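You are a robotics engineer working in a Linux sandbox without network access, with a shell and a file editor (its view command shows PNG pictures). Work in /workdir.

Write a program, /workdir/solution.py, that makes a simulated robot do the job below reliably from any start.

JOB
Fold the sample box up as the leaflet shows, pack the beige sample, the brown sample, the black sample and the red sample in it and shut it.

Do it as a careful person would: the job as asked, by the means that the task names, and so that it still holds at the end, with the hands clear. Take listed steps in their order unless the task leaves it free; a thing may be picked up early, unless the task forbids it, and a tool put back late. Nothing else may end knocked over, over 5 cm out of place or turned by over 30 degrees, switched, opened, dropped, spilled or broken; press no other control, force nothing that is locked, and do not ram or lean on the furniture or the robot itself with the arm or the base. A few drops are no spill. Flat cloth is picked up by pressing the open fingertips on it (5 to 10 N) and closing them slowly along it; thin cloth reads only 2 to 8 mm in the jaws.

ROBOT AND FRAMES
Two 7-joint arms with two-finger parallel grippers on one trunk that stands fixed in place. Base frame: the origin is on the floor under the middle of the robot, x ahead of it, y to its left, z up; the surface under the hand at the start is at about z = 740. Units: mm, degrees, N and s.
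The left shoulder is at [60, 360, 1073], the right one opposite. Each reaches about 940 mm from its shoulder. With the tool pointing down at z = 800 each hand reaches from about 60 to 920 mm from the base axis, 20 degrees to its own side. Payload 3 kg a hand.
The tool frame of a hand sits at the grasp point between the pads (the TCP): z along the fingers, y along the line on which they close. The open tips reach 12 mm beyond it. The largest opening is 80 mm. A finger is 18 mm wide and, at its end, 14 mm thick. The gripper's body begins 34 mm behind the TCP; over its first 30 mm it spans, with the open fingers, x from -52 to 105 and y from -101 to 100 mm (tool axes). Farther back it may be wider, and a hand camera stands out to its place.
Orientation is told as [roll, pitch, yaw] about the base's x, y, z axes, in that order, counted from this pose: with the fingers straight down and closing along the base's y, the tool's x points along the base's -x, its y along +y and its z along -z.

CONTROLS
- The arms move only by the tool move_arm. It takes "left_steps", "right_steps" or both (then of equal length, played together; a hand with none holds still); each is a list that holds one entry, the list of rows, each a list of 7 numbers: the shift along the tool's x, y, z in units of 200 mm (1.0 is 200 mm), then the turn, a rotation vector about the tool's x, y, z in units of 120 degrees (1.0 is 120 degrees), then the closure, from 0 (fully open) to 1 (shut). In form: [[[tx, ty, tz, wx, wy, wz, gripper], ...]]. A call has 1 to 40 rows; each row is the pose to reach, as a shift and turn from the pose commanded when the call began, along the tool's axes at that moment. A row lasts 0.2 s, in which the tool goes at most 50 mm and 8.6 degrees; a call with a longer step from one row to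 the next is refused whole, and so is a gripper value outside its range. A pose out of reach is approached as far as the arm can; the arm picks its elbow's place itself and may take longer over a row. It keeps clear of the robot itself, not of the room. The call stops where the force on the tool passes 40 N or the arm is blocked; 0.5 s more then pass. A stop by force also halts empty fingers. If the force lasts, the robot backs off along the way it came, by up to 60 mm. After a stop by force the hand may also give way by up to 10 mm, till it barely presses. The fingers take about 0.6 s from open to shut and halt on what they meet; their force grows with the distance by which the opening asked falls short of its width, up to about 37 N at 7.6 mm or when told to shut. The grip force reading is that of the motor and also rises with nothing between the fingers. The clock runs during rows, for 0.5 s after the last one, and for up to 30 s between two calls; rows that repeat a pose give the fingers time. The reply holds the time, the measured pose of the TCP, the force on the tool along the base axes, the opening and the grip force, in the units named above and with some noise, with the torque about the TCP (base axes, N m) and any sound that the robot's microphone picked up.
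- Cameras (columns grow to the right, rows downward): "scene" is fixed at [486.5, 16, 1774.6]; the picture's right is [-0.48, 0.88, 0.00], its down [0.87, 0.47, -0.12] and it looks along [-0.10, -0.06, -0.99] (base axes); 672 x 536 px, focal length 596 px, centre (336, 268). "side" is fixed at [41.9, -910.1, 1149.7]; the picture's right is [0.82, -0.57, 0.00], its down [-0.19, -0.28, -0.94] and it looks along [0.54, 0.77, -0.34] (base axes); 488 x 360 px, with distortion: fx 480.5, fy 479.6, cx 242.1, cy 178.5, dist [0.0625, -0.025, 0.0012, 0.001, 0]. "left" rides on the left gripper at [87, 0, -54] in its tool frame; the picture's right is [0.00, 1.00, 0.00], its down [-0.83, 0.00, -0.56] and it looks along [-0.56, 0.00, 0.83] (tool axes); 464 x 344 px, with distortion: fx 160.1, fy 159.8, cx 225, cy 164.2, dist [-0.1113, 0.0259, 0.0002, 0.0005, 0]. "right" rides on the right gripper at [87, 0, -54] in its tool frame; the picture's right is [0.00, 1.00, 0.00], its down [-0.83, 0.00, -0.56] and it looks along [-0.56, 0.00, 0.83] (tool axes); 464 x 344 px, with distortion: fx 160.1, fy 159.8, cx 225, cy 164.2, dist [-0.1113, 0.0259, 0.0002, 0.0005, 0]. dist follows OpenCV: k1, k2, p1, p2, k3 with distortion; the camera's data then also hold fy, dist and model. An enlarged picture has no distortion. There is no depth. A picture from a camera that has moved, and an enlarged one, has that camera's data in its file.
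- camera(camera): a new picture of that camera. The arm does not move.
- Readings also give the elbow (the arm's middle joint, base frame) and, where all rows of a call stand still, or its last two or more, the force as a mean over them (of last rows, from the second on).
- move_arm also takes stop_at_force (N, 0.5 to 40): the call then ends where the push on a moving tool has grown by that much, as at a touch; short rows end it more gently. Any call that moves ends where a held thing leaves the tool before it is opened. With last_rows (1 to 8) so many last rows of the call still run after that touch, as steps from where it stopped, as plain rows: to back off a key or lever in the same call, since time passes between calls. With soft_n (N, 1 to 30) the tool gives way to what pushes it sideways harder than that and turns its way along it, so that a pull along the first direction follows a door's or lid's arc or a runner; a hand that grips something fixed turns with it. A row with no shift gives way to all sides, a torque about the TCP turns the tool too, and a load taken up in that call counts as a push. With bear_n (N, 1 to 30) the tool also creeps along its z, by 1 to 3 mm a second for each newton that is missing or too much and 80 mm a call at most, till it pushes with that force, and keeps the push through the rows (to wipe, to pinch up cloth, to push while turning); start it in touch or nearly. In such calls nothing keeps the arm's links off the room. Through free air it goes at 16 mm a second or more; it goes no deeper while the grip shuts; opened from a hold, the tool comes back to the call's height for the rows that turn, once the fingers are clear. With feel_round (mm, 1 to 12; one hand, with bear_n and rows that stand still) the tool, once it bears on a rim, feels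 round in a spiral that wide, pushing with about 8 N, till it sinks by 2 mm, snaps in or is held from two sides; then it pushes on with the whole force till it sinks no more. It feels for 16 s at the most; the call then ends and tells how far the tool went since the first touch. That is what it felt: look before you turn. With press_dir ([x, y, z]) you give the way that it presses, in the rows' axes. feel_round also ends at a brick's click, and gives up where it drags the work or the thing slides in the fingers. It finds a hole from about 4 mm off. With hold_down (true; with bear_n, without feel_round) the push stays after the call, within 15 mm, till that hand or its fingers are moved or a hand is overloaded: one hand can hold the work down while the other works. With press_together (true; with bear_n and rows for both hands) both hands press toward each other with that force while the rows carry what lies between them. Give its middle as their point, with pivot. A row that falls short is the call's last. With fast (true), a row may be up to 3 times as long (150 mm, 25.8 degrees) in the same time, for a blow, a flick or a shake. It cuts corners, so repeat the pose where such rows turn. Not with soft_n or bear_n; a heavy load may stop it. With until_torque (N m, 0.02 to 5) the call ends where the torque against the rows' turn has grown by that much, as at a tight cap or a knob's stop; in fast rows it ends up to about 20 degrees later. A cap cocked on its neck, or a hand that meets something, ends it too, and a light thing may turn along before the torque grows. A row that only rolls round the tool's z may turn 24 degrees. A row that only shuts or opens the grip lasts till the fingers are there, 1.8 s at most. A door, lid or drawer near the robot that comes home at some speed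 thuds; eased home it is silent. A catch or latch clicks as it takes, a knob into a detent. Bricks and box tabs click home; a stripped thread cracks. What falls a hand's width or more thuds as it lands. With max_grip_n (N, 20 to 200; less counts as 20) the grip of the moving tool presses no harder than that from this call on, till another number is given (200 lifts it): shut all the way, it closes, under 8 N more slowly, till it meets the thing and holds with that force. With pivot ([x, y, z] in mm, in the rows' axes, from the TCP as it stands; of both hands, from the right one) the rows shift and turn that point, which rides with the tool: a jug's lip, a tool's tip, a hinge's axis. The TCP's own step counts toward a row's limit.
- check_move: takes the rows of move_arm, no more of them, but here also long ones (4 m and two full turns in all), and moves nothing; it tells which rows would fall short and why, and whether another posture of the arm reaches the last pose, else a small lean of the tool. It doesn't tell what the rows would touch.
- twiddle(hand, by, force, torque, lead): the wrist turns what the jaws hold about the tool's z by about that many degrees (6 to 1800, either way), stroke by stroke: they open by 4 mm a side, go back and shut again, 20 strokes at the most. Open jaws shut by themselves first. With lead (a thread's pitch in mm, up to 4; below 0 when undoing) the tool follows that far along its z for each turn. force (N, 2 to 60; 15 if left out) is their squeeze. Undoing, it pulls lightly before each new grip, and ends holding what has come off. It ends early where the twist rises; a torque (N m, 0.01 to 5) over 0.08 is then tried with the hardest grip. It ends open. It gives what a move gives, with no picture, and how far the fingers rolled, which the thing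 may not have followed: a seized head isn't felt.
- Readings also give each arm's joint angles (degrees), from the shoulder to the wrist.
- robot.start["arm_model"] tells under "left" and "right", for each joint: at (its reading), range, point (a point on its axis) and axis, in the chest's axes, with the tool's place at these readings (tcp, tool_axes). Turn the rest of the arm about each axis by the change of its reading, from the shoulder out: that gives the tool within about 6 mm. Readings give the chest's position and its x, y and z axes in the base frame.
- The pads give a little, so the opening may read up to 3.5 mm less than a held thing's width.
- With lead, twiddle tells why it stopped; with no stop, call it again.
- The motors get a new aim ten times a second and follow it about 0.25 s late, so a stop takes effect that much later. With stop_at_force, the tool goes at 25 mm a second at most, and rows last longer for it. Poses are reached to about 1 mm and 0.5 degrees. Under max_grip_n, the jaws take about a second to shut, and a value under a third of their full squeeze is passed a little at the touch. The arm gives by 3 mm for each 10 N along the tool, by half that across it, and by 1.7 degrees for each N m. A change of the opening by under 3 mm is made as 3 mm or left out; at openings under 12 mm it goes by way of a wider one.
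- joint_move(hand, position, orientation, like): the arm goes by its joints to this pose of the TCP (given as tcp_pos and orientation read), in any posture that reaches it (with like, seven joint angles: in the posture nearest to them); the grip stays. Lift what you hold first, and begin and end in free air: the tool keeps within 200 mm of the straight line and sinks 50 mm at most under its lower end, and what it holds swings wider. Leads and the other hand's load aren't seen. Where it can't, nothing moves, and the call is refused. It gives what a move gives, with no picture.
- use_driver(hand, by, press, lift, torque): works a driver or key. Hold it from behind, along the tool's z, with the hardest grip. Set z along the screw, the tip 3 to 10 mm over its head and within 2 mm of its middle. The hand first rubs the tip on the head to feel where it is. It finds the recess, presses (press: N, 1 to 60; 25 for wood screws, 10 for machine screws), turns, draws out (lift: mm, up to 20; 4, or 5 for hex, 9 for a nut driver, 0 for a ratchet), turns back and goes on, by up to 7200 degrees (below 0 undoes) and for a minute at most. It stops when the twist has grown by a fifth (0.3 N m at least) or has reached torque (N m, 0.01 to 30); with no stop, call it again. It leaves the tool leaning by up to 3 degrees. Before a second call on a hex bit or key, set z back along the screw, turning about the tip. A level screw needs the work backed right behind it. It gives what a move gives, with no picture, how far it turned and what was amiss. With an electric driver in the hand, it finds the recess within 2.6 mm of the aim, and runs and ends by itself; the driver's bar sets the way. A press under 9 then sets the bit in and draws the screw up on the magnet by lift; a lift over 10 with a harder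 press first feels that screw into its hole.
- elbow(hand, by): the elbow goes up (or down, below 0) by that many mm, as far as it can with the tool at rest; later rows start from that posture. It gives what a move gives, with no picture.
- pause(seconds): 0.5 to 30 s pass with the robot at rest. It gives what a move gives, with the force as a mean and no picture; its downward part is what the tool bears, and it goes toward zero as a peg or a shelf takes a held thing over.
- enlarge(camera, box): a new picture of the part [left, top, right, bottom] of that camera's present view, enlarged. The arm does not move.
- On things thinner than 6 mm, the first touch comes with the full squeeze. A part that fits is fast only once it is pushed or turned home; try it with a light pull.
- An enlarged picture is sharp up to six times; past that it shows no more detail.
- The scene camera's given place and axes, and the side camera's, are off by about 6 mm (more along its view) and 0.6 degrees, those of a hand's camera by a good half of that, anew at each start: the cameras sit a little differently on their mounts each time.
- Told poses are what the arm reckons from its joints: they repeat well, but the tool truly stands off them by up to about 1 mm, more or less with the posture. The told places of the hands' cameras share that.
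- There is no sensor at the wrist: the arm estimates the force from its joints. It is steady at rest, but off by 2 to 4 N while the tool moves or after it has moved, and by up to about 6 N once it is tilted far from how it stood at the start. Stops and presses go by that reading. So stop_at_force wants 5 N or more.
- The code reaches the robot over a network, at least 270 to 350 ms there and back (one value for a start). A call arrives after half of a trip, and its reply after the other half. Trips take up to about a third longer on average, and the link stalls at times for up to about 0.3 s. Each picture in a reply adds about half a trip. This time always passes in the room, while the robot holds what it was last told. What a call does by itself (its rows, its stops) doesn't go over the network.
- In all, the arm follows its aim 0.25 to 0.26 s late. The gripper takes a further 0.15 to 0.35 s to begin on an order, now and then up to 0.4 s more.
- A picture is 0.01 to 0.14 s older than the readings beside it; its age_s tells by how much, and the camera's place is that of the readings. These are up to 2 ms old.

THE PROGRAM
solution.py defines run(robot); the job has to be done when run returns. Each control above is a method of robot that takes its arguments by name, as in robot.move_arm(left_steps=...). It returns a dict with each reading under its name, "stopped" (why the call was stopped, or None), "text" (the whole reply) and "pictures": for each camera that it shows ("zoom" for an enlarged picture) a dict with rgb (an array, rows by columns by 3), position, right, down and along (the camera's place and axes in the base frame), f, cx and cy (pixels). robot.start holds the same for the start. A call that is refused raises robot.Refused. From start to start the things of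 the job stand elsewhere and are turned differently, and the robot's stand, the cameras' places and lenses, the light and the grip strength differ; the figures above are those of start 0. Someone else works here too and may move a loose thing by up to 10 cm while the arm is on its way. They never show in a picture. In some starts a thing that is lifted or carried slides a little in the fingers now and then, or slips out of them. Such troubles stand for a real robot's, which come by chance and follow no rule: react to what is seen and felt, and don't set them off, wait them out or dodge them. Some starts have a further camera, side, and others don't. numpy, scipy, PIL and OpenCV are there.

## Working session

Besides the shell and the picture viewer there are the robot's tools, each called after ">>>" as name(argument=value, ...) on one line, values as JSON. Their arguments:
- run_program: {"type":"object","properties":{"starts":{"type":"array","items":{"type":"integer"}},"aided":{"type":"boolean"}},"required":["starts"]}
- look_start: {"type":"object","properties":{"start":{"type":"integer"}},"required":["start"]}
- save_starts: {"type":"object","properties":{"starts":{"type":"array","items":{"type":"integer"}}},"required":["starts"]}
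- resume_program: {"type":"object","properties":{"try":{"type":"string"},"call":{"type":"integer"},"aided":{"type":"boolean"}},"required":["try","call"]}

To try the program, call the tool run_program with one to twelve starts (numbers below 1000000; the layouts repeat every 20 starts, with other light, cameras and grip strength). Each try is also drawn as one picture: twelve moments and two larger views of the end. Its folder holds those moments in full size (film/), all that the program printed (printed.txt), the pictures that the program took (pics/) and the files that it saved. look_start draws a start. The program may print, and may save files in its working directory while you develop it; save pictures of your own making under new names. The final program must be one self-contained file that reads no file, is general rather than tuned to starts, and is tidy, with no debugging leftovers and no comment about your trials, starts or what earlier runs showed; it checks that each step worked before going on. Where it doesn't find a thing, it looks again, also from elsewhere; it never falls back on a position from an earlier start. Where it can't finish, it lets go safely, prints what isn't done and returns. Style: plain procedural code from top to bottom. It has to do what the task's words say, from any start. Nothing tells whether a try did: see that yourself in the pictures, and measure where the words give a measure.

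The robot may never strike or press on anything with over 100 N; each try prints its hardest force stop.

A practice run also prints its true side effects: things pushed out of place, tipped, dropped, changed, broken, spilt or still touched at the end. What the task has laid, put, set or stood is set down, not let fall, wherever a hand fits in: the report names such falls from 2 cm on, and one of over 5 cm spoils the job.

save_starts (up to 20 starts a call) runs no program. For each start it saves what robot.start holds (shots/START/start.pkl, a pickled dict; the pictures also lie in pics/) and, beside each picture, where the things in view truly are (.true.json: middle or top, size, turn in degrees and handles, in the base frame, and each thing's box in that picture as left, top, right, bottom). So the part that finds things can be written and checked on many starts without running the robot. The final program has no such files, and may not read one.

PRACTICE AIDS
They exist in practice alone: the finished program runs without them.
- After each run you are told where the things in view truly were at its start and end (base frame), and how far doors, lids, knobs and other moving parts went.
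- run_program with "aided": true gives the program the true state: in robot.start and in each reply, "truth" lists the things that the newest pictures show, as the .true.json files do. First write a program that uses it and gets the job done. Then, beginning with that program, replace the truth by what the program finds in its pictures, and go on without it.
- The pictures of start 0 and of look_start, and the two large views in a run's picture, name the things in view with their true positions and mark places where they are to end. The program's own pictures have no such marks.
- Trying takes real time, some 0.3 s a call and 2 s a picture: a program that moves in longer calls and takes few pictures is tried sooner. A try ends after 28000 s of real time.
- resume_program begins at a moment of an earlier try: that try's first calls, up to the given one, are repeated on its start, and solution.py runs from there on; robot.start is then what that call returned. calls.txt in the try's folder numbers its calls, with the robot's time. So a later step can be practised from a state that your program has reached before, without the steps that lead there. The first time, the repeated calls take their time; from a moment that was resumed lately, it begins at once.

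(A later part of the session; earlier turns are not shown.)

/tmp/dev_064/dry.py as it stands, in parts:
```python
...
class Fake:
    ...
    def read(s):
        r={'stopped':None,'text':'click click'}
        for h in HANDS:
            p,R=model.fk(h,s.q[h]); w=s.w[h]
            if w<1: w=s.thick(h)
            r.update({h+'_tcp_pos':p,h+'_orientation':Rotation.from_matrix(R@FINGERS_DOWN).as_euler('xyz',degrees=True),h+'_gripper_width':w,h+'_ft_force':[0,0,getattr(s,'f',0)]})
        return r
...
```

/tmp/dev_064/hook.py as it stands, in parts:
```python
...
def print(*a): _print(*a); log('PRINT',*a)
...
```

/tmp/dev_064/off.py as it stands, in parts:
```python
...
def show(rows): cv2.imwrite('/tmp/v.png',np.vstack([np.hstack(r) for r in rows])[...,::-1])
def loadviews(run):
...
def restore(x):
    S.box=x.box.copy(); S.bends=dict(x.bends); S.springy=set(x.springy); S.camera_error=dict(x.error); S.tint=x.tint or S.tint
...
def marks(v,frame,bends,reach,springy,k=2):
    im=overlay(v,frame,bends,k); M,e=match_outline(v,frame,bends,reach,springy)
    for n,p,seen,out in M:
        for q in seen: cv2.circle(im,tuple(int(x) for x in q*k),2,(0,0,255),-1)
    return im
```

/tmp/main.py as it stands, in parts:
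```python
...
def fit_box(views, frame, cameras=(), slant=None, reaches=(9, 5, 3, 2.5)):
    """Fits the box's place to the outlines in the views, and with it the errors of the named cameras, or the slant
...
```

```bash
cd /workdir && awk '/stage 5/{f=1} f' runs/069_start130/log.txt | head -90 | cut -c1-230
```

```text
==== stage 5 call 251
[252] withdraw:276 536.9 L[7. 356.1 231.5] F[1 0 1] w79.8 | tilt=38 
[253] see_how_it_rests:1192 joint 540.9 L[0.6 -29.4 230. ] F[0 1 2] w79.8 q[-24 43 81 115 -48 66 -13] | tilt=38 
BEND floor 37.4 bw 0.0 true 38.8 z 792.0 [452.1 -37. -1.5] None
[255] withdraw:276 545.1 L[8.9 357.5 230.6] F[1 1 1] w79.8 | tilt=38 box[1.3 2.6 0. ] 
[256] hold_down:969 joint 547.3 R[20. -267.9 80.3] F[2 -2 0] w0.0 q[-94 73 77 148 -78 54 -42] | tilt=38 box[1.1 2.6 0.1] 
[257] LOC r [453.2 -34.9 -1.6] err [0.1 -0.5 -0.2] hits 125 1.00
[258] hold_down:971 549.7 R[20.2 -270. 9. ] F[0 -1 0] w0.0 | tilt=38 
[259] hold_down:973 551.6 R[20.2 -269.8 5.6] F[-5 -4 26] w0.0 | tilt=38 
[260] press_down:261 553.3 R[20.2 -269.8 5.6] F[-5 -4 27] w0.0 | tilt=38 
[261] press_down:261 555.0 R[20.2 -269.8 5.6] F[0 1 28] w0.0 | tilt=38 
[262] inspect:985 joint 558.6 L[0.3 -128.9 199.8] F[1 0 0] w79.8 q[-7 50 71 104 -51 59 -10] rF[0 1 28] | tilt=38 
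[263] inspect:985 561.3 L[0.2 -130.2 200.2] F[0 0 1] w0.0 rF[0 1 28] | tilt=38 
[264] LOC l [452.8 -36.4 -1.6] err [-0.3 -2. -0.1] hits 87 1.00
[265] crease:1024 joint 563.7 L[-141.4 -220.1 100. ] F[1 1 1] w0.0 q[11 64 68 102 -69 58 13] rF[0 0 28] | tilt=38 box[0.3 2. 0.1] 
[266] touch_table:996 565.8 L[-141.6 -219.9 4.5] F[0 -1 2] w0.0 rF[0 1 28] | tilt=38 box[0.3 2. 0.1] 
[267] touch_table:998 567.4 L[-140.7 -219.8 4.4] F[0 0 0] w0.0 rF[0 1 28] | tilt=38 box[0.3 2. 0.1] | 3 (left hand): touch
[268] touch_table:998 569.2 L[-141.3 -219.7 4.4] F[0 0 0] w0.0 rF[0 1 28] | tilt=38 box[0.3 2. 0.1] | 5 (left hand): touch
[269] touch_table:998 571.1 L[-141. -219.4 4.4] F[1 1 0] w0.0 rF[0 1 28] | tilt=38 box[0.3 2. 0.1] | 5 (left hand): touch
[270] crease:1030 574.3 L[-124.8 -220.2 25.7] F[-15 6 5] w0.0 rF[5 1 26] | wN=35 tilt=38 box[2.9 1.9 -0.2] 
[271] crease:1032 576.6 L[-138.3 -220.1 4.3] F[1 0 2] w0.0 rF[4 1 27] | wN=13 tilt=38 box[2.9 1.9 -0.2] 
[272] crease:1035 578.9 L[-125.7 -220.5 15.9] F[-8 -1 0] w0.0 rF[5 1 26] | wN=32 tilt=38 box[2.9 1.9 -0.2] 
[273] crease:1037 581.1 L[-103.4 -221.1 30.7] F[-5 1 5] w0.0 rF[5 1 27] | wN=77 tilt=38 box[2.9 1.9 -0.2] 
[274] crease:1038 583.4 L[-68.7 -221.4 15.5] F[-2 0 4] w0.0 rF[5 1 27] | wN=160 tilt=38 box[2.9 1.9 -0.2] 
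[275] crease:1039 pause 590.3 lF[-1 0 3] rF[4 1 27] | tilt=38 box[2.9 1.9 -0.2] 
[276] crease:1041 593.3 L[-117.9 -221. 100. ] F[2 1 0] w0.0 rF[4 0 26] | wN=95 tilt=38 box[2.9 1.9 -0.2] 
[277] inspect:985 joint 595.0 L[0.2 -129.8 199.7] F[0 0 0] w0.0 q[-8 55 74 104 -56 62 -7] rF[3 0 27] | tilt=38 box[2.9 1.9 -0.2] 
[278] LOC l [456.2 -37.3 -2. ] err [0.5 -2.9 -0.2] hits 44 1.00
CARD 58 -1.00
[279] withdraw:271 596.9 L[-2.5 -124.3 239.7] F[1 0 2] w0.0 rF[2 -2 28] | tilt=38 box[-0.5 2.9 0.2] 
[280] withdraw:276 600.1 L[1.3 356.9 239.4] F[1 0 1] w0.0 rF[3 0 27] | tilt=38 box[-0.5 2.9 0.2] 
[281] withdraw:271 601.5 R[16.6 -282. 32.1] F[1 0 0] w0.0 | tilt=38 box[-0.9 1.9 -0.1] 
[282] withdraw:276 604.0 R[27. -377.6 230.9] F[2 0 0] w0.0 | tilt=38 box[-0.1 1.8 -0.3] 
[283] see_how_it_rests:1192 joint 607.3 L[0.2 -30.4 230. ] F[0 0 0] w0.0 q[-21 39 78 115 -43 63 -16] | tilt=38 
[284] see_how_it_rests:1192 609.4 L[0.3 -30.4 230.1] F[0 0 0] w80.1 | tilt=38 
BEND floor 36.2 bw 0.0 true 38.2 z 792.0 [454.8 -39.2 -2. ] None
[286] withdraw:276 613.6 L[3.4 359.8 230.4] F[1 -2 2] w80.1 | tilt=38 box[1.2 3.7 -0.3] 
[287] hold_down:969 joint 617.0 L[0.4 -110.3 199.4] F[1 0 1] w80.1 q[-13 51 73 110 -53 52 -10] | tilt=38 
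[288] hold_down:969 618.8 L[0.5 -110.1 199.5] F[1 1 0] w0.0 | tilt=38 
[289] LOC l [458.8 -38.3 -2.8] err None hits 111 0.92
[290] hold_down:971 622.0 L[0.1 -170.9 9.7] F[1 1 0] w0.0 | tilt=38 box[-3.5 2.8 0.8] 
[291] hold_down:973 623.9 L[0.2 -170.8 7.6] F[-6 9 24] w0.0 | tilt=38 box[-3.5 2.8 0.8] 
[292] press_down:261 625.7 L[0.3 -170.9 7.6] F[-7 10 27] w0.0 | tilt=38 box[-2.6 2.8 0.5] 
[293] press_down:261 627.4 L[0.3 -170.9 7.6] F[0 1 28] w0.0 | tilt=38 box[-2.6 2.8 0.5] 
[294] inspect:985 joint 629.3 R[39.5 -279.4 140.5] F[1 -2 0] w0.0 q[-92 50 88 147 -60 50 -44] lF[0 0 28] | tilt=38 box[-2.6 2.8 0.5] 
[295] LOC r [457.7 -36.4 -2.5] err [1.5 -0.9 -0.2] hits 87 0.81
[296] crease:1024 joint 631.9 R[141. -243.4 100.7] F[1 -1 1] w0.0 q[-66 53 70 127 -58 47 -46] lF[0 1 28] | tilt=38 
[297] touch_table:996 634.1 R[141.3 -243.1 3.3] F[0 -1 0] w0.0 lF[0 1 28] | tilt=38 
[298] touch_table:998 636.6 R[142. -242.1 2.2] F[0 0 0] w0.0 lF[0 1 28] | tilt=38 | 8 (right hand): touch
[299] crease:1030 639.7 R[119.9 -245.1 27.6] F[11 -4 2] w0.0 lF[-2 1 29] | wF=43 tilt=38 
[300] crease:1032 642.1 R[137.4 -243.7 4.5] F[2 0 0] w0.0 lF[-2 1 29] | wF=18 tilt=38 
[301] crease:1035 644.4 R[122.3 -243.8 17. ] F[6 0 0] w0.0 lF[-2 1 29] | wF=40 tilt=38 
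[302] crease:1037 646.5 R[102.3 -243.6 30.3] F[6 0 1] w0.0 lF[-2 1 29] | wF=76 tilt=38 
[303] crease:1038 648.8 R[68.1 -243.2 16. ] F[0 -2 7] w0.0 lF[-1 1 28] | wF=154 tilt=38 
[304] crease:1039 pause 655.7 lF[-2 1 28] rF[1 -2 6] | tilt=38 
[305] crease:1041 658.8 R[117.2 -243.4 100.3] F[1 1 2] w0.0 lF[-2 2 29] | wF=91 tilt=38 
[306] inspect:985 joint 660.7 R[39.8 -280.7 140.2] F[1 0 0] w0.0 q[-92 50 88 147 -60 50 -44] lF[-1 1 28] | tilt=38 
[307] LOC r [460.1 -37. -3.6] err [3.9 -1.4 -0.7] hits 51 0.74 hits 53 0.77
CARD 77 -1.00
[308] LOC r [462.6 -37.2 -4.1] err [6.3 -1.6 -1.2] hits 54 0.78 hits 54 0.78
[309] crease:1024 joint 665.8 R[49.7 -340.8 100.4] F[0 -1 1] w0.0 q[-87 44 79 143 -60 53 -137] lF[-1 1 28] | tilt=38 box[-6.3 1.6 1.2] 
[310] touch_table:996 668.0 R[49.7 -340.9 3.6] F[1 0 2] w0.0 lF[-2 1 28] | tilt=38 box[-6.3 1.6 1.2] 
[311] touch_table:998 670.3 R[49.8 -340.8 1.6] F[-1 -1 2] w0.0 lF[-1 1 28] | tilt=38 box[-6.3 1.6 1.2] | 7 (right hand): touch
[312] crease:1030 671.9 R[49.8 -337.2 1.1] F[1 1 2] w7.0 lF[2 0 1] | tilt=38 box[-6.3 1.6 1.2] | 4 (right hand): passed its limit at 40 N 
[313] press_down:261 673.7 L[-0.9 -172.5 7.7] F[-5 9 29] w0.0 | tilt=38 box[-6.3 1.6 1.2] 
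PRINT fold the flap: stopped in row 4 (right hand): the force on the tool passed its limit at 40 N (the readings are from after the stop); the commanded pose is now the measured one
[314] withdraw:271 675.1 R[53.1 -337.1 41.3] F[1 -1 2] w0.0 lF[-5 9 29] | tilt=38 box[-6.3 1.6 1.2] 
[315] withdraw:276 677.5 R[34.4 -382.2 229.3] F[1 -1 1] w0.0 lF[-4 9 29] | tilt=38 box[-6.8 1.6 1.5] 
[316] withdraw:271 678.8 L[-0.9 -164.1 32.4] F[1 0 1] w0.0 | tilt=38 box[-6.2 2.9 1.2] 
[317] withdraw:276 683.1 L[-17.4 354.6 231.6] F[1 0 1] w0.0 | tilt=38 box[-5.8 3. 1.1] 
[318] see_how_it_rests:1192 joint 686.6 L[0.6 -30.3 229.8] F[2 1 2] w0.0 q[-22 44 80 113 -48 66 -16] | tilt=38 
[319] see_how_it_rests:1192 688.5 L[0.4 -30.4 229.8] F[2 1 2] w80.1 | tilt=38 
BEND floor 34.7 bw 0.0 true 37.5 z 791.0 [454.8 -39.7 -3. ] None
[321] withdraw:276 692.8 L[-5.5 359.7 230.6] F[1 -1 2] w80.1 | tilt=38 box[2. 5.5 0. ] 
[322] hold_down:969 joint 696.4 L[0.1 -110.5 199.6] F[2 1 1] w80.1 q[-13 51 74 110 -53 52 -11] | tilt=38 
[323] hold_down:969 698.4 L[0.2 -110.5 199.6] F[2 1 1] w0.0 | tilt=38 
[324] LOC l [450. -20.4 -1.9] err None hits 59 0.50 hits 61 0.51
[325] hold_down:971 701.8 L[0.3 -171. 9.6] F[2 2 1] w0.0 | tilt=38 box[6.3 -13.9 -1. ] 
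[326] hold_down:973 703.6 L[0.2 -170.9 7.7] F[-3 9 27] w0.0 | tilt=38 box[6.3 -14.2 -1. ] 
[327] press_down:261 705.3 L[0.3 -170.9 7.7] F[-3 9 27] w0.0 | tilt=38 box[6.3 -14.2 -1. ] 
[328] press_down:261 707.0 L[0.2 -170.9 7.7] F[1 3 28] w0.0 | tilt=38 box[6.3 -14.2 -1. ] 
[329] inspect:985 joint 710.6 R[39.7 -280. 140.1] F[0 -2 0] w0.0 q[-90 49 88 148 -60 50 -42] lF[0 3 29] | tilt=38 box[6.3 -14.2 -1. ] 
[330] LOC r [450. -20.4 -1.9] err [-6.3 14.2 1. ] hits 34 0.27 hits 41 0.32
PRINT fold the flap: the box was not seen clearly
[331] withdraw:271 713.5 R[40.1 -285. 179.2] F[1 -1 1] w0.0 lF[0 3 29] | tilt=38 box[6.3 -14.2 -1. ] 
[332] withdraw:276 715.9 R[33.5 -397.7 230.2] F[0 0 1] w0.0 lF[0 3 28] | tilt=38 box[6.3 -14.2 -1. ] 
[333] withdraw:271 717.2 L[-1.1 -160. 32.7] F[1 0 1] w0.0 | bw=37 tilt=37 box[4.7 -11.2 -0.9] 
[334] withdraw:276 721.5 L[9.7 338.4 231.1] F[0 0 1] w0.0 | tilt=37 box[3.9 -11.2 -0.7] 
[335] locate_from_above:532 723.0 L[10.3 338.3 299.9] F[1 0 1] w0.0 | tilt=37 box[4.7 -11.2 -0.9] 
[336] locate_from_above:533 joint 726.2 L[-2. 60.6 299.6] F[1 0 1] w0.0 q[-58 31 104 127 -34 66 -26] | tilt=37 box[3.9 -11.2 -0.7] 
```

```bash
cd /workdir && cat dev/off.py; awk '/stage 5/{f=1} f' runs/069_start130/log.txt | sed -n 90,140p | grep "LOC\|BEND\|PRINT" | cut -c1-200; echo; for d in runs/063_start* runs/069_start1{45,61,60,73}; do echo $d; awk '/stage 5/{f=1} /stage 6/{f=0} f' $d/log.txt | grep "LOC\|BEND" | sed -e 's/LOC \(.\) \[[^]]*\]/\1/' -e 's/ z .* \[.*\] /  /' | cut -c1-80 | tr '\n' ';'; echo; done
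```

```text
# offline helpers
import pickle,json,glob,time,sys
exec(''.join(open(f'/workdir/dev/{n}.py').read() for n in ('p0_head','p1_motion','p2_vision','p2b_things')))
np.set_printoptions(precision=2,suppress=True,linewidth=200)
def reading(poses):
    r={}
    for h,(p,R,w) in poses.items(): r.update({h+'_tcp_pos':p,h+'_orientation':Rotation.from_matrix(R@FINGERS_DOWN).as_euler('xyz',degrees=True),h+'_gripper_width':w})
    return r
def load45(s):
    D=pickle.load(open(f'/workdir/runs/045_start{s}/data.pkl','rb')); V=[]
    S.camera_error={h:np.zeros(6) for h in HANDS}
    for i,d in enumerate(D):
        P={'right':(np.array([480,-420,1050.]),FINGERS_DOWN,80)}
        if d[0]=='survey': o=D[i^1]; P[o[1]]=o[3]+(o[4],)
        P[d[1]]=d[3]+(d[4],); v=make_view(d[1],d[2],reading(P)); v.tag=d[0]; v.truth=d[5]; v.pose=P[d[1]]; V.append(v)
    S.tint={h:table_tint([v for v in V[:4] if v.hand==h]) for h in HANDS}
    T=[]
    for d in D:
        for t in d[5]:
            if not any(t['name']==u['name'] and t.get('centre')==u.get('centre') for u in T): T.append(t)
    return V,T
def rgb(v): return (np.clip(np.exp(v.colour)-8,0,255)*(0.5+0.5*v.valid[...,None])).astype('u1')
def overlay(v,frame,bends,k=1):
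    im=cv2.resize(rgb(v),None,fx=k,fy=k); m=silhouette(v,frame,bends); m=cv2.resize(m.astype('f4'),None,fx=k,fy=k)>0.5
    cv2.drawContours(im,cv2.findContours(m.astype('u1'),cv2.RETR_LIST,1)[0],-1,(255,0,0),1); return im
def show(rows): cv2.imwrite('/tmp/v.png',np.vstack([np.hstack(r) for r in rows])[...,::-1])
def loadviews(run):
    d=sorted(glob.glob(f'/workdir/runs/{run}*'))[0]; V=[]
    with open(d+'/views.pkl','rb') as f:
        while True:
            try: V.append(SimpleNamespace(**pickle.load(f)))
            except EOFError: break
    for x in V:
        S.camera_error=dict(x.error); x.view=make_view(x.hand,x.picture,x.reading)
    S.tint=V[-1].tint
    st=sorted(glob.glob(d+'/state[1-9].pkl'))
    if st: z=pickle.load(open(st[0],'rb')); S.to_edge,S.to_leaflet=z['to_edge'],z['to_leaflet']
    return V
def restore(x):
    S.box=x.box.copy(); S.bends=dict(x.bends); S.springy=set(x.springy); S.camera_error=dict(x.error); S.tint=x.tint or S.tint
def calib_true(V,hand):
    """camera error from flat views with the true box place"""
    X=[x for x in V if x.hand==hand and x.true is not None and all(abs(b or 0)<2 for b in x.true_bends.values())]
    e=np.zeros(6)
    for reach in (12,7,4,2,2):
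        S.camera_error[hand]=e; M=[match_outline(x.view,x.true,{},reach)[0] for x in X]
        def miss(e):
            r=[e/np.array([4,4,4,.4,.4,.4])*0.3]
            for x,m in zip(X,M):
                if not m: continue
                fr=panel_frames(x.true,{}); P=np.vstack([p@fr[n][0].T+fr[n][1] for n,p,_,_ in m]); seen,out=(np.vstack([a[k] for a in m]) for k in (2,3))
                r.append(((project(x.view,P,e)-seen)*out).sum(1))
            return np.concatenate(r)
        e=least_squares(miss,e,loss='cauchy',f_scale=reach/4).x
    r=miss(e)[6:]; return e,len(r),np.median(np.abs(r)),np.median(r)
CAM=np.array([[0,1,0],[-0.83,0,-0.56],[-0.56,0,0.83]]); CAM=np.linalg.svd(CAM)[0]@np.linalg.svd(CAM)[2]
def picview(run,n,hand,w=66,other=None):
    """a view from a picture of a run without the hook"""
    p=f'/workdir/runs/{run}/pics/{n:03d}_{hand}'; j=json.load(open(p+'.json')); j['rgb']=cv2.imread(p+'.png')[...,::-1]
    A=np.array([j[k] for k in ('right','down','along')]); R=A.T@CAM; U,_,Vt=np.linalg.svd(R); R=U@Vt
    P={hand:(np.array(j['position'])-R@[87,0,-54],R,w)}
    P['right' if hand=='left' else 'left']=other or (np.array([480,-520 if hand=='left' else 520,1150.]),FINGERS_DOWN,80)
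    return make_view(hand,j,reading(P))
def marks(v,frame,bends,reach,springy,k=2):
    im=overlay(v,frame,bends,k); M,e=match_outline(v,frame,bends,reach,springy)
    for n,p,seen,out in M:
        for q in seen: cv2.circle(im,tuple(int(x) for x in q*k),2,(0,0,255),-1)
    return im
BEND floor 34.6 bw 0.0 true 37.1 z 790.0 [453.8 -36.7 -3.1] None
[345] LOC l [453.8 -36.7 -3.1] err None hits 56 0.47 hits 57 0.48
PRINT fold the flap: the box was not seen clearly
BEND floor 34.4 bw 0.0 true 37.1 z 790.0 [454. -36.9 -3.2] None
[357] LOC l [447.9 -17.3 -1.7] err None hits 59 0.50 hits 58 0.50
[363] LOC r [447.9 -17.3 -1.7] err [-7.4 14.3 1.2] hits 35 0.28 hits 42 0.33
PRINT fold the flap: the box was not seen clearly
BEND floor 34.4 bw 0.0 true 36.8 z 790.0 [447.9 -17.3 -1.7] None
PRINT fold the flap: the box was not seen clearly
PRINT Stopped: could not fold the flap. Not done: folding the wings and the flap, packing the samples, shutting the lid.

runs/063_start41
BEND floor 37.9 bw 0.0 true 39.0  None;[292] r err [0.8 -0.2 -0. ] hits 128 1.00;[299] l err [-0.5 -1.1 0.2] hits 89 1.00;[311] l err [-1.6 -1.3 0.4] hits 46 1.00;BEND floor 397.0 bw 0.0 true 38.5  None;[322] l err None hits 122 1.00;[328] r err [3.1 -0.8 -0.5] hits 105 1.00;[340] r err [4.6 -0.4 -0.7] hits 68 1.00;[341] r err [4.9 -0.4 -0.7] hits 68 1.00;[353] r err [5.5 -1.4 -1.1] hits 22 1.00;BEND floor 35.9 bw 0.0 true 37.8  None;BEND floor 0.0 bw 33.0 true 35.2  [-0.5 -0.8 0.3];
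runs/063_start44
BEND floor 38.2 bw 0.0 true 38.9  None;[251] r err [-0.3 0.5 -0.2] hits 124 1.00;[258] l err [2.1 -1.3 -0.4] hits 87 1.00;[270] l err [2.2 -0.4 -0.3] hits 44 1.00;BEND floor 397.4 bw 0.0 true 38.0  None;[281] l err None hits 119 1.00;[287] r err [2.7 0.9 -0.5] hits 103 1.00;[299] r err [3.5 -0. -0.8] hits 68 1.00;[300] r err [3.5 -0. -0.9] hits 68 1.00;[312] r err [3.5 -0. -0.9] hits 21 1.00;BEND floor 36.2 bw 0.0 true 37.1  None;BEND floor 0.0 bw 34.2 true 35.7  [1.8 -0.7 -0.1];
runs/063_start45
BEND floor 38.3 bw 0.0 true 38.6  None;[250] r err [-1.1 0.7 0.3] hits 126 1.00;[257] l err [-1.8 -0.3 0.3] hits 89 1.00;[269] l err [-1.5 -0.2 0.3] hits 47 1.00;BEND floor 37.9 bw 0.0 true 38.3  None;[279] l err None hits 120 1.00;[285] r err [0.7 1. 0.1] hits 104 1.00;[297] r err [1.4 0.6 -0.1] hits 68 1.00;[298] r err [2.1 0.6 -0.2] hits 68 1.00;[310] r err [2.6 0.6 -0.5] hits 22 1.00;BEND floor 38.3 bw 0.0 true 37.8  None;BEND floor 0.0 bw 34.8 true 36.2  [-1.4 0.5 0.4];
runs/063_start49
BEND floor 37.4 bw 0.0 true 38.3  None;[241] r err [-1.5 0.1 0.2] hits 125 1.00;[248] l err [0.6 -2.1 -0.1] hits 85 1.00;[260] l err [0.5 -2.3 -0.1] hits 44 1.00;BEND floor 37.1 bw 0.0 true 37.9  None;[271] l err None hits 120 1.00;[277] r err [1.2 0.9 -0.3] hits 103 1.00;[289] r err [3.5 0.6 -0.8] hits 68 1.00;[290] r err [4. 0.6 -0.9] hits 68 1.00;[302] r err [4.5 0.3 -1.2] hits 21 1.00;BEND floor 36.2 bw 0.0 true 37.1  None;BEND floor 0.0 bw 34.4 true 35.9  [-0.6 -1.2 -0.1];
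runs/063_start52
BEND floor 37.8 bw 0.0 true 38.5  None;[253] r err [-0.6 -0.7 -0. ] hits 127 1.00;[260] l err [-0.3 -2.1 0.1] hits 89 1.00;[272] l err [0.3 -2.5 0.2] hits 45 1.00;BEND floor 37.3 bw 0.0 true 37.8  None;[283] l err None hits 121 1.00;[289] r err [1.6 -0.8 -0.2] hits 103 1.00;[301] r err [2.3 -0.9 -0.4] hits 68 1.00;[302] r err [2. -0.9 -0.3] hits 68 1.00;[314] r err [2.5 -1. -0.6] hits 21 1.00;BEND floor 36.5 bw 0.0 true 37.0  None;BEND floor 0.0 bw 35.0 true 36.0  [-0.5 -1.2 0.2];
runs/063_start55
BEND floor 37.8 bw 0.0 true 38.8  None;[251] r err [0. 0.4 -0.2] hits 126 1.00;[258] l err [1.3 -2. -0.1] hits 86 1.00;[270] l err [1.9 -2.5 -0.2] hits 42 1.00;BEND floor 36.9 bw 0.0 true 38.0  None;[281] l err None hits 123 1.00;[287] r err [2.4 -0. -0.6] hits 102 1.00;[299] r err [4.5 -0.3 -1.1] hits 68 1.00;[300] r err [4.9 -0.3 -1.2] hits 68 1.00;[312] r err [4.9 -0.3 -1.2] hits 21 1.00;BEND floor 35.8 bw 0.0 true 37.3  None;BEND floor 0.0 bw 33.7 true 36.0  [0.9 -1. -0.3];
runs/063_start57
BEND floor 38.2 bw 0.0 true 38.8  None;[254] r err [-1.4 1.3 0.6] hits 127 1.00;[261] l err [-3.3 -0.8 0.5] hits 88 1.00;[273] l err [-2.6 -1. 0.5] hits 43 1.00;BEND floor 37.1 bw 0.0 true 37.9  None;[284] l err None hits 121 1.00;[290] r err [1.2 0.4 -0.1] hits 103 1.00;[302] r err [1. 0.9 0.1] hits 68 1.00;[303] r err [1.5 0.7 -0. ] hits 68 1.00;[315] r err [3. -0.3 -0.5] hits 21 1.00;BEND floor 36.6 bw 0.0 true 37.3  None;BEND floor 0.0 bw 34.5 true 35.6  [-1.8 -0.2 0.7];
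runs/063_start59
BEND floor 37.8 bw 0.0 true 38.5  None;[269] r err [-0.4 -0. 0.2] hits 108 1.00;[276] l err [-1.2 -2.4 0.2] hits 75 1.00;[288] l err [-0.4 -1.7 0.2] hits 44 1.00;BEND floor 37.4 bw 0.0 true 38.1  None;[299] l err None hits 119 1.00;[305] r err [1.3 -0.6 -0.2] hits 105 1.00;[317] r err [1.5 -0.1 -0.2] hits 68 1.00;[318] r err [1.6 -0.1 -0.3] hits 68 1.00;[330] r err [1.6 -1.1 -0.3] hits 21 1.00;BEND floor 37.2 bw 0.0 true 37.2  None;BEND floor 0.0 bw 34.8 true 36.1  [-0.7 -1.4 0.1];
runs/069_start145
BEND floor 38.3 bw 0.0 true 39.0  None;[266] r err [-0.1 0.9 -0.2] hits 125 1.00;[272] l err [1.2 -2.4 -0.3] hits 85 1.00;BEND floor 38.5 bw 0.0 true 38.8  None;[283] r err [-0.4 -0.6 0. ] hits 125 1.00;[290] l err [1.1 -2.8 -0.1] hits 88 1.00;[302] l err [0.5 -2.7 0. ] hits 45 1.00;BEND floor 37.2 bw 0.0 true 38.5  None;[312] l err None hits 120 1.00;[318] r err [0.5 -0.8 -0.1] hits 94 0.91;[330] r err [6.1 -1.3 -1.3] hits 68 1.00;[331] r err [7.6 -1.4 -1.7] hits 67 1.00;[343] r err [8.2 -1.4 -2. ] hits 21 1.00;BEND floor 38.1 bw 0.0 true 38.0  None;BEND floor 0.0 bw 35.5 true 36.3  [-0.4 -1.7 -0. ];
runs/069_start161
BEND floor 37.9 bw 0.0 true 38.5  None;[277] r err [-0. 0.7 0. ] hits 128 1.00;[284] l err [-2. -0.4 0.3] hits 88 1.00;[296] l err [-1.9 -0.4 0.5] hits 44 1.00;BEND floor 37.5 bw 0.0 true 38.1  None;[307] l err None hits 121 1.00;[313] r err [1.9 0.4 -0.2] hits 104 1.00;[325] r err [2.3 0. -0.3] hits 68 1.00;[326] r err [2.4 -0. -0.3] hits 68 1.00;[338] r err [2.9 -1. -0.6] hits 22 1.00;BEND floor 36.5 bw 0.0 true 37.3  None;BEND floor 0.0 bw 34.3 true 35.8  [-1.2 0.5 0.4];
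runs/069_start160
BEND floor 37.9 bw 0.0 true 38.7  None;[232] r err [1. 0.4 -0.2] hits 128 1.00;[239] l err [-0.8 -1.9 0.3] hits 87 1.00;[251] l err [-0.6 -1.9 0.4] hits 44 1.00;BEND floor 37.3 bw 0.0 true 38.2  None;[261] l err None hits 118 0.99;[267] r err [1.3 0.2 -0. ] hits 103 1.00;[279] r err [3.6 -0.4 -0.6] hits 68 1.00;[280] r err [3.6 -0.5 -0.6] hits 67 1.00;[292] r err [4.1 -0.5 -0.9] hits 21 1.00;BEND floor 37.6 bw 0.0 true 37.6  None;BEND floor 0.0 bw 36.1 true 36.6  [-0.6 -0.9 0.2];
runs/069_start173
BEND floor 38.3 bw 0.0 true 38.9  None;[249] r err [0.6 0.6 -0.3] hits 125 1.00;[256] l err [3.6 -1.1 -0.6] hits 86 1.00;[268] l err [3.2 -1.1 -0.6] hits 44 1.00;BEND floor 37.7 bw 0.0 true 38.4  None;[278] l err None hits 118 1.00;[284] r err [3.5 0.8 -0.9] hits 105 1.00;[296] r err [7.7 0.5 -1.5] hits 68 1.00;[297] r err [8.2 0.5 -1.6] hits 68 1.00;[309] r err [9.3 0.5 -2.2] hits 22 1.00;BEND floor 36.7 bw 0.0 true 37.6  None;BEND floor 0.0 bw 34.4 true 35.9  [1.9 -0. -0.5];
```

```bash
cd /workdir && cat > /tmp/a.py <<'E'
exec(open('/workdir/dev/off.py').read())
V=loadviews('069_start130'); R=[]
for n in (283+2,289,295,307,320,324):
    x=min(V,key=lambda x:abs(x.n-n)); restore(x)
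    b=dict(x.bends)
    f=fit_box([x.view],x.box)
    print(x.n,x.hand,x.by,x.box,x.true,f.frame,f.hits,f.expected,{k:round(v) for k,v in b.items()},x.springy)
    R.append(marks(x.view,x.box,b,4,x.springy,k=1.7) if 0 else cv2.resize(marks(x.view,x.box,b,4,x.springy,k=2),None,fx=.85,fy=.85))
show([R[0:2],R[2:4],R[4:6]])
E
python3 /tmp/a.py | cut -c1-400
```

```text
285 left see_how_it_rests [456.15 -37.33  -1.97] None [455.38 -34.9   -2.25] 74 74 {'floor': 37, 'front wall': 90, 'wall top': 84, 'inner wall': 95, 'back wall': 0, 'lid': 0, 'flap': 0, 'side+': 90, 'back ear+': 84, 'front ear+': 90, 'tab+': 0, 'wing+': 0, 'side-': 90, 'back ear-': 84, 'front ear-': 90, 'tab-': 0, 'wing-': 90} {'side+', 'side-', 'tab-', 'back ear-', 'front wall', 'inner wall', 'fr
289 left locate [454.83 -39.22  -1.97] None [458.77 -38.28  -2.81] 111 121 {'floor': 36, 'front wall': 90, 'wall top': 84, 'inner wall': 95, 'back wall': 0, 'lid': 0, 'flap': 0, 'side+': 90, 'back ear+': 84, 'front ear+': 90, 'tab+': 0, 'wing+': 0, 'side-': 90, 'back ear-': 84, 'front ear-': 90, 'tab-': 0, 'wing-': 90} {'side+', 'side-', 'tab-', 'back ear-', 'front wall', 'inner wall', 'front ear+
295 right locate [458.77 -38.28  -2.81] [456.19 -35.5   -2.28] [457.67 -36.42  -2.52] 87 107 {'floor': 36, 'front wall': 90, 'wall top': 84, 'inner wall': 95, 'back wall': 0, 'lid': 0, 'flap': 0, 'side+': 90, 'back ear+': 84, 'front ear+': 90, 'tab+': 0, 'wing+': 0, 'side-': 90, 'back ear-': 84, 'front ear-': 90, 'tab-': 0, 'wing-': 90} {'side+', 'side-', 'tab-', 'back ear-', 'front wall', 'inner 
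307 right locate [457.67 -36.42  -2.52] [456.28 -35.58  -2.89] [460.15 -37.01  -3.6 ] 51 69 {'floor': 36, 'front wall': 90, 'wall top': 84, 'inner wall': 95, 'back wall': 0, 'lid': 0, 'flap': 0, 'side+': 90, 'back ear+': 84, 'front ear+': 90, 'tab+': 0, 'wing+': 90, 'side-': 90, 'back ear-': 84, 'front ear-': 90, 'tab-': 0, 'wing-': 90} {'side+', 'side-', 'tab-', 'back ear-', 'front wall', 'inner 
320 left see_how_it_rests [462.56 -37.15  -4.1 ] None [461.13 -28.39  -2.88] 25 25 {'floor': 36, 'front wall': 90, 'wall top': 84, 'inner wall': 95, 'back wall': 0, 'lid': 0, 'flap': 76, 'side+': 90, 'back ear+': 84, 'front ear+': 90, 'tab+': 0, 'wing+': 90, 'side-': 90, 'back ear-': 84, 'front ear-': 90, 'tab-': 0, 'wing-': 90} {'side+', 'side-', 'flap', 'tab-', 'back ear-', 'front wall', 'inner 
324 left locate [454.76 -39.67  -3.03] None [449.99 -20.35  -1.88] 59 118 {'floor': 35, 'front wall': 90, 'wall top': 84, 'inner wall': 95, 'back wall': 0, 'lid': 0, 'flap': 76, 'side+': 90, 'back ear+': 84, 'front ear+': 90, 'tab+': 0, 'wing+': 90, 'side-': 90, 'back ear-': 84, 'front ear-': 90, 'tab-': 0, 'wing-': 90} {'side+', 'side-', 'tab-', 'back ear-', 'front wall', 'inner wall', 'front ear
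```

View /tmp/v.png

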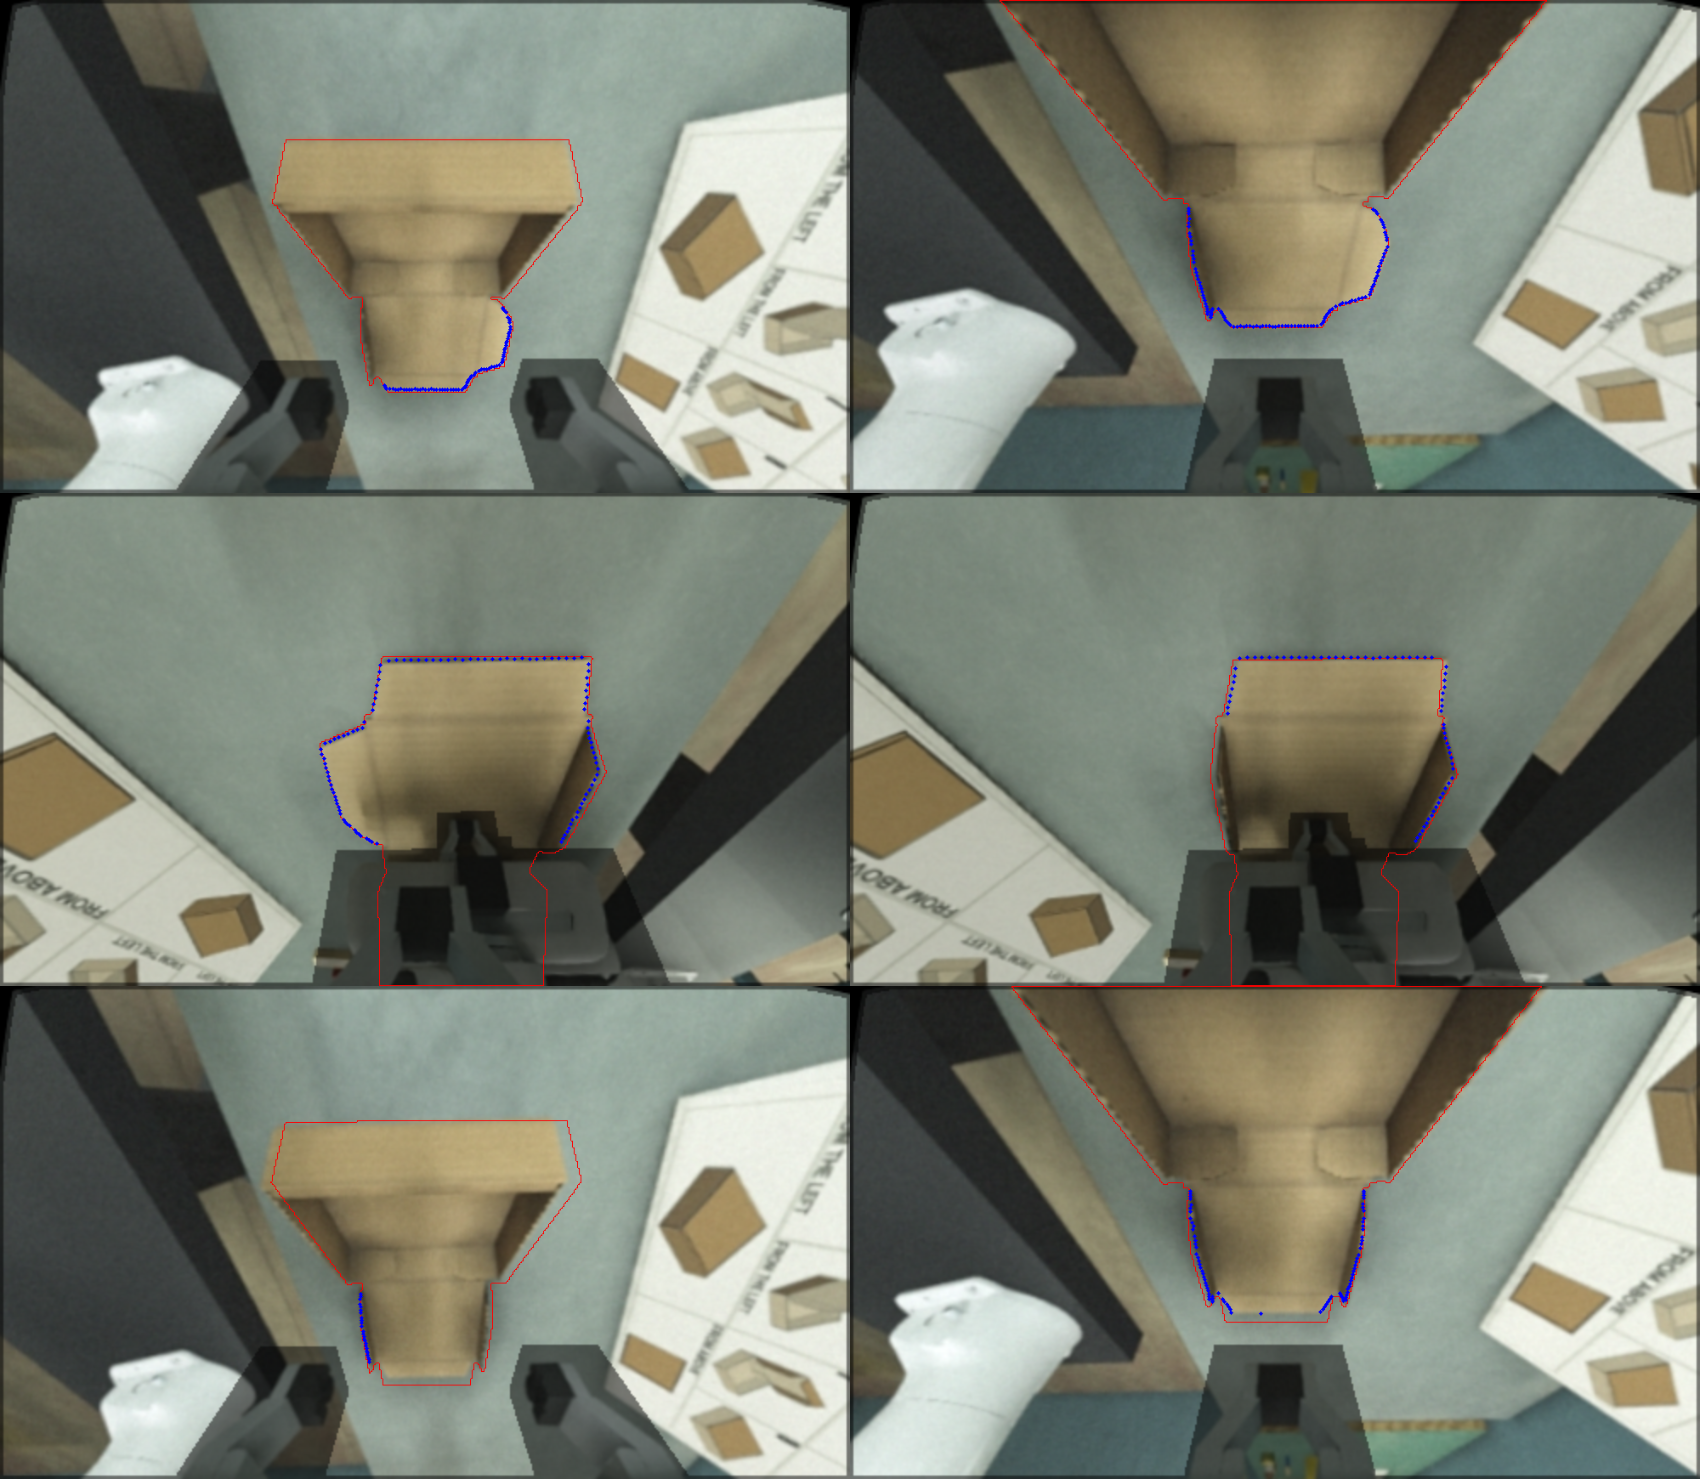

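```bash
cd /workdir; ls; ls dev backup | head -80; wc -l dev/p*.py; diff -r /tmp/dev_064 dev | head -80
```

```text
__pycache__
backup
dev
pics
runs
shots
solution.py
start0
backup:
solution_060.py
solution_064.py

dev:
build.sh
chk.py
dry.py
e1.py
e2.py
e3.py
e4_shut.py
e5.py
e6.py
e7.py
hook.py
kin.py
lib.py
lockstat.py
mk.sh
model.py
off.py
ov.py
p0_head.py
p1_motion.py
p2_vision.py
p2b_things.py
p3_job.py
pol.py
res.sh
smoke.py
st1.py
sum.sh
swings.py
tops.py
view.py
  102 dev/p0_head.py
  195 dev/p1_motion.py
  256 dev/p2_vision.py
  138 dev/p2b_things.py
  783 dev/p3_job.py
   24 dev/pol.py
 1498 total
diff -r /tmp/dev_064/p3_job.py dev/p3_job.py
360c360,361
<     """Swings an ear in between the sides with the pad of the outer finger."""
---
>     """Swings an ear in between the sides with the pad of the outer finger.  Close to the shoulder, the hand
>     comes down with its wrist leaning away from there."""
369,371c370,371
<     swing(hand, pad(-28, 44, 100, 6, 80), droop=70 if across < 0 and S.box[0] < 450 else 35)
<     if hand == "right" and across < 0 and S.box[0] < 400:
<         settle(hand, pad(-28, 44, 13, 6, 80), 25)
---
>     if across < 0 and S.box[0] < 450:
>         settle(hand, [pad(-37, 44, height, tilt, 80) for height, tilt in ((100, -4), (55, -4), (13, 0))], 25)
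372a373
>         swing(hand, pad(-28, 44, 100, 6, 80))
```

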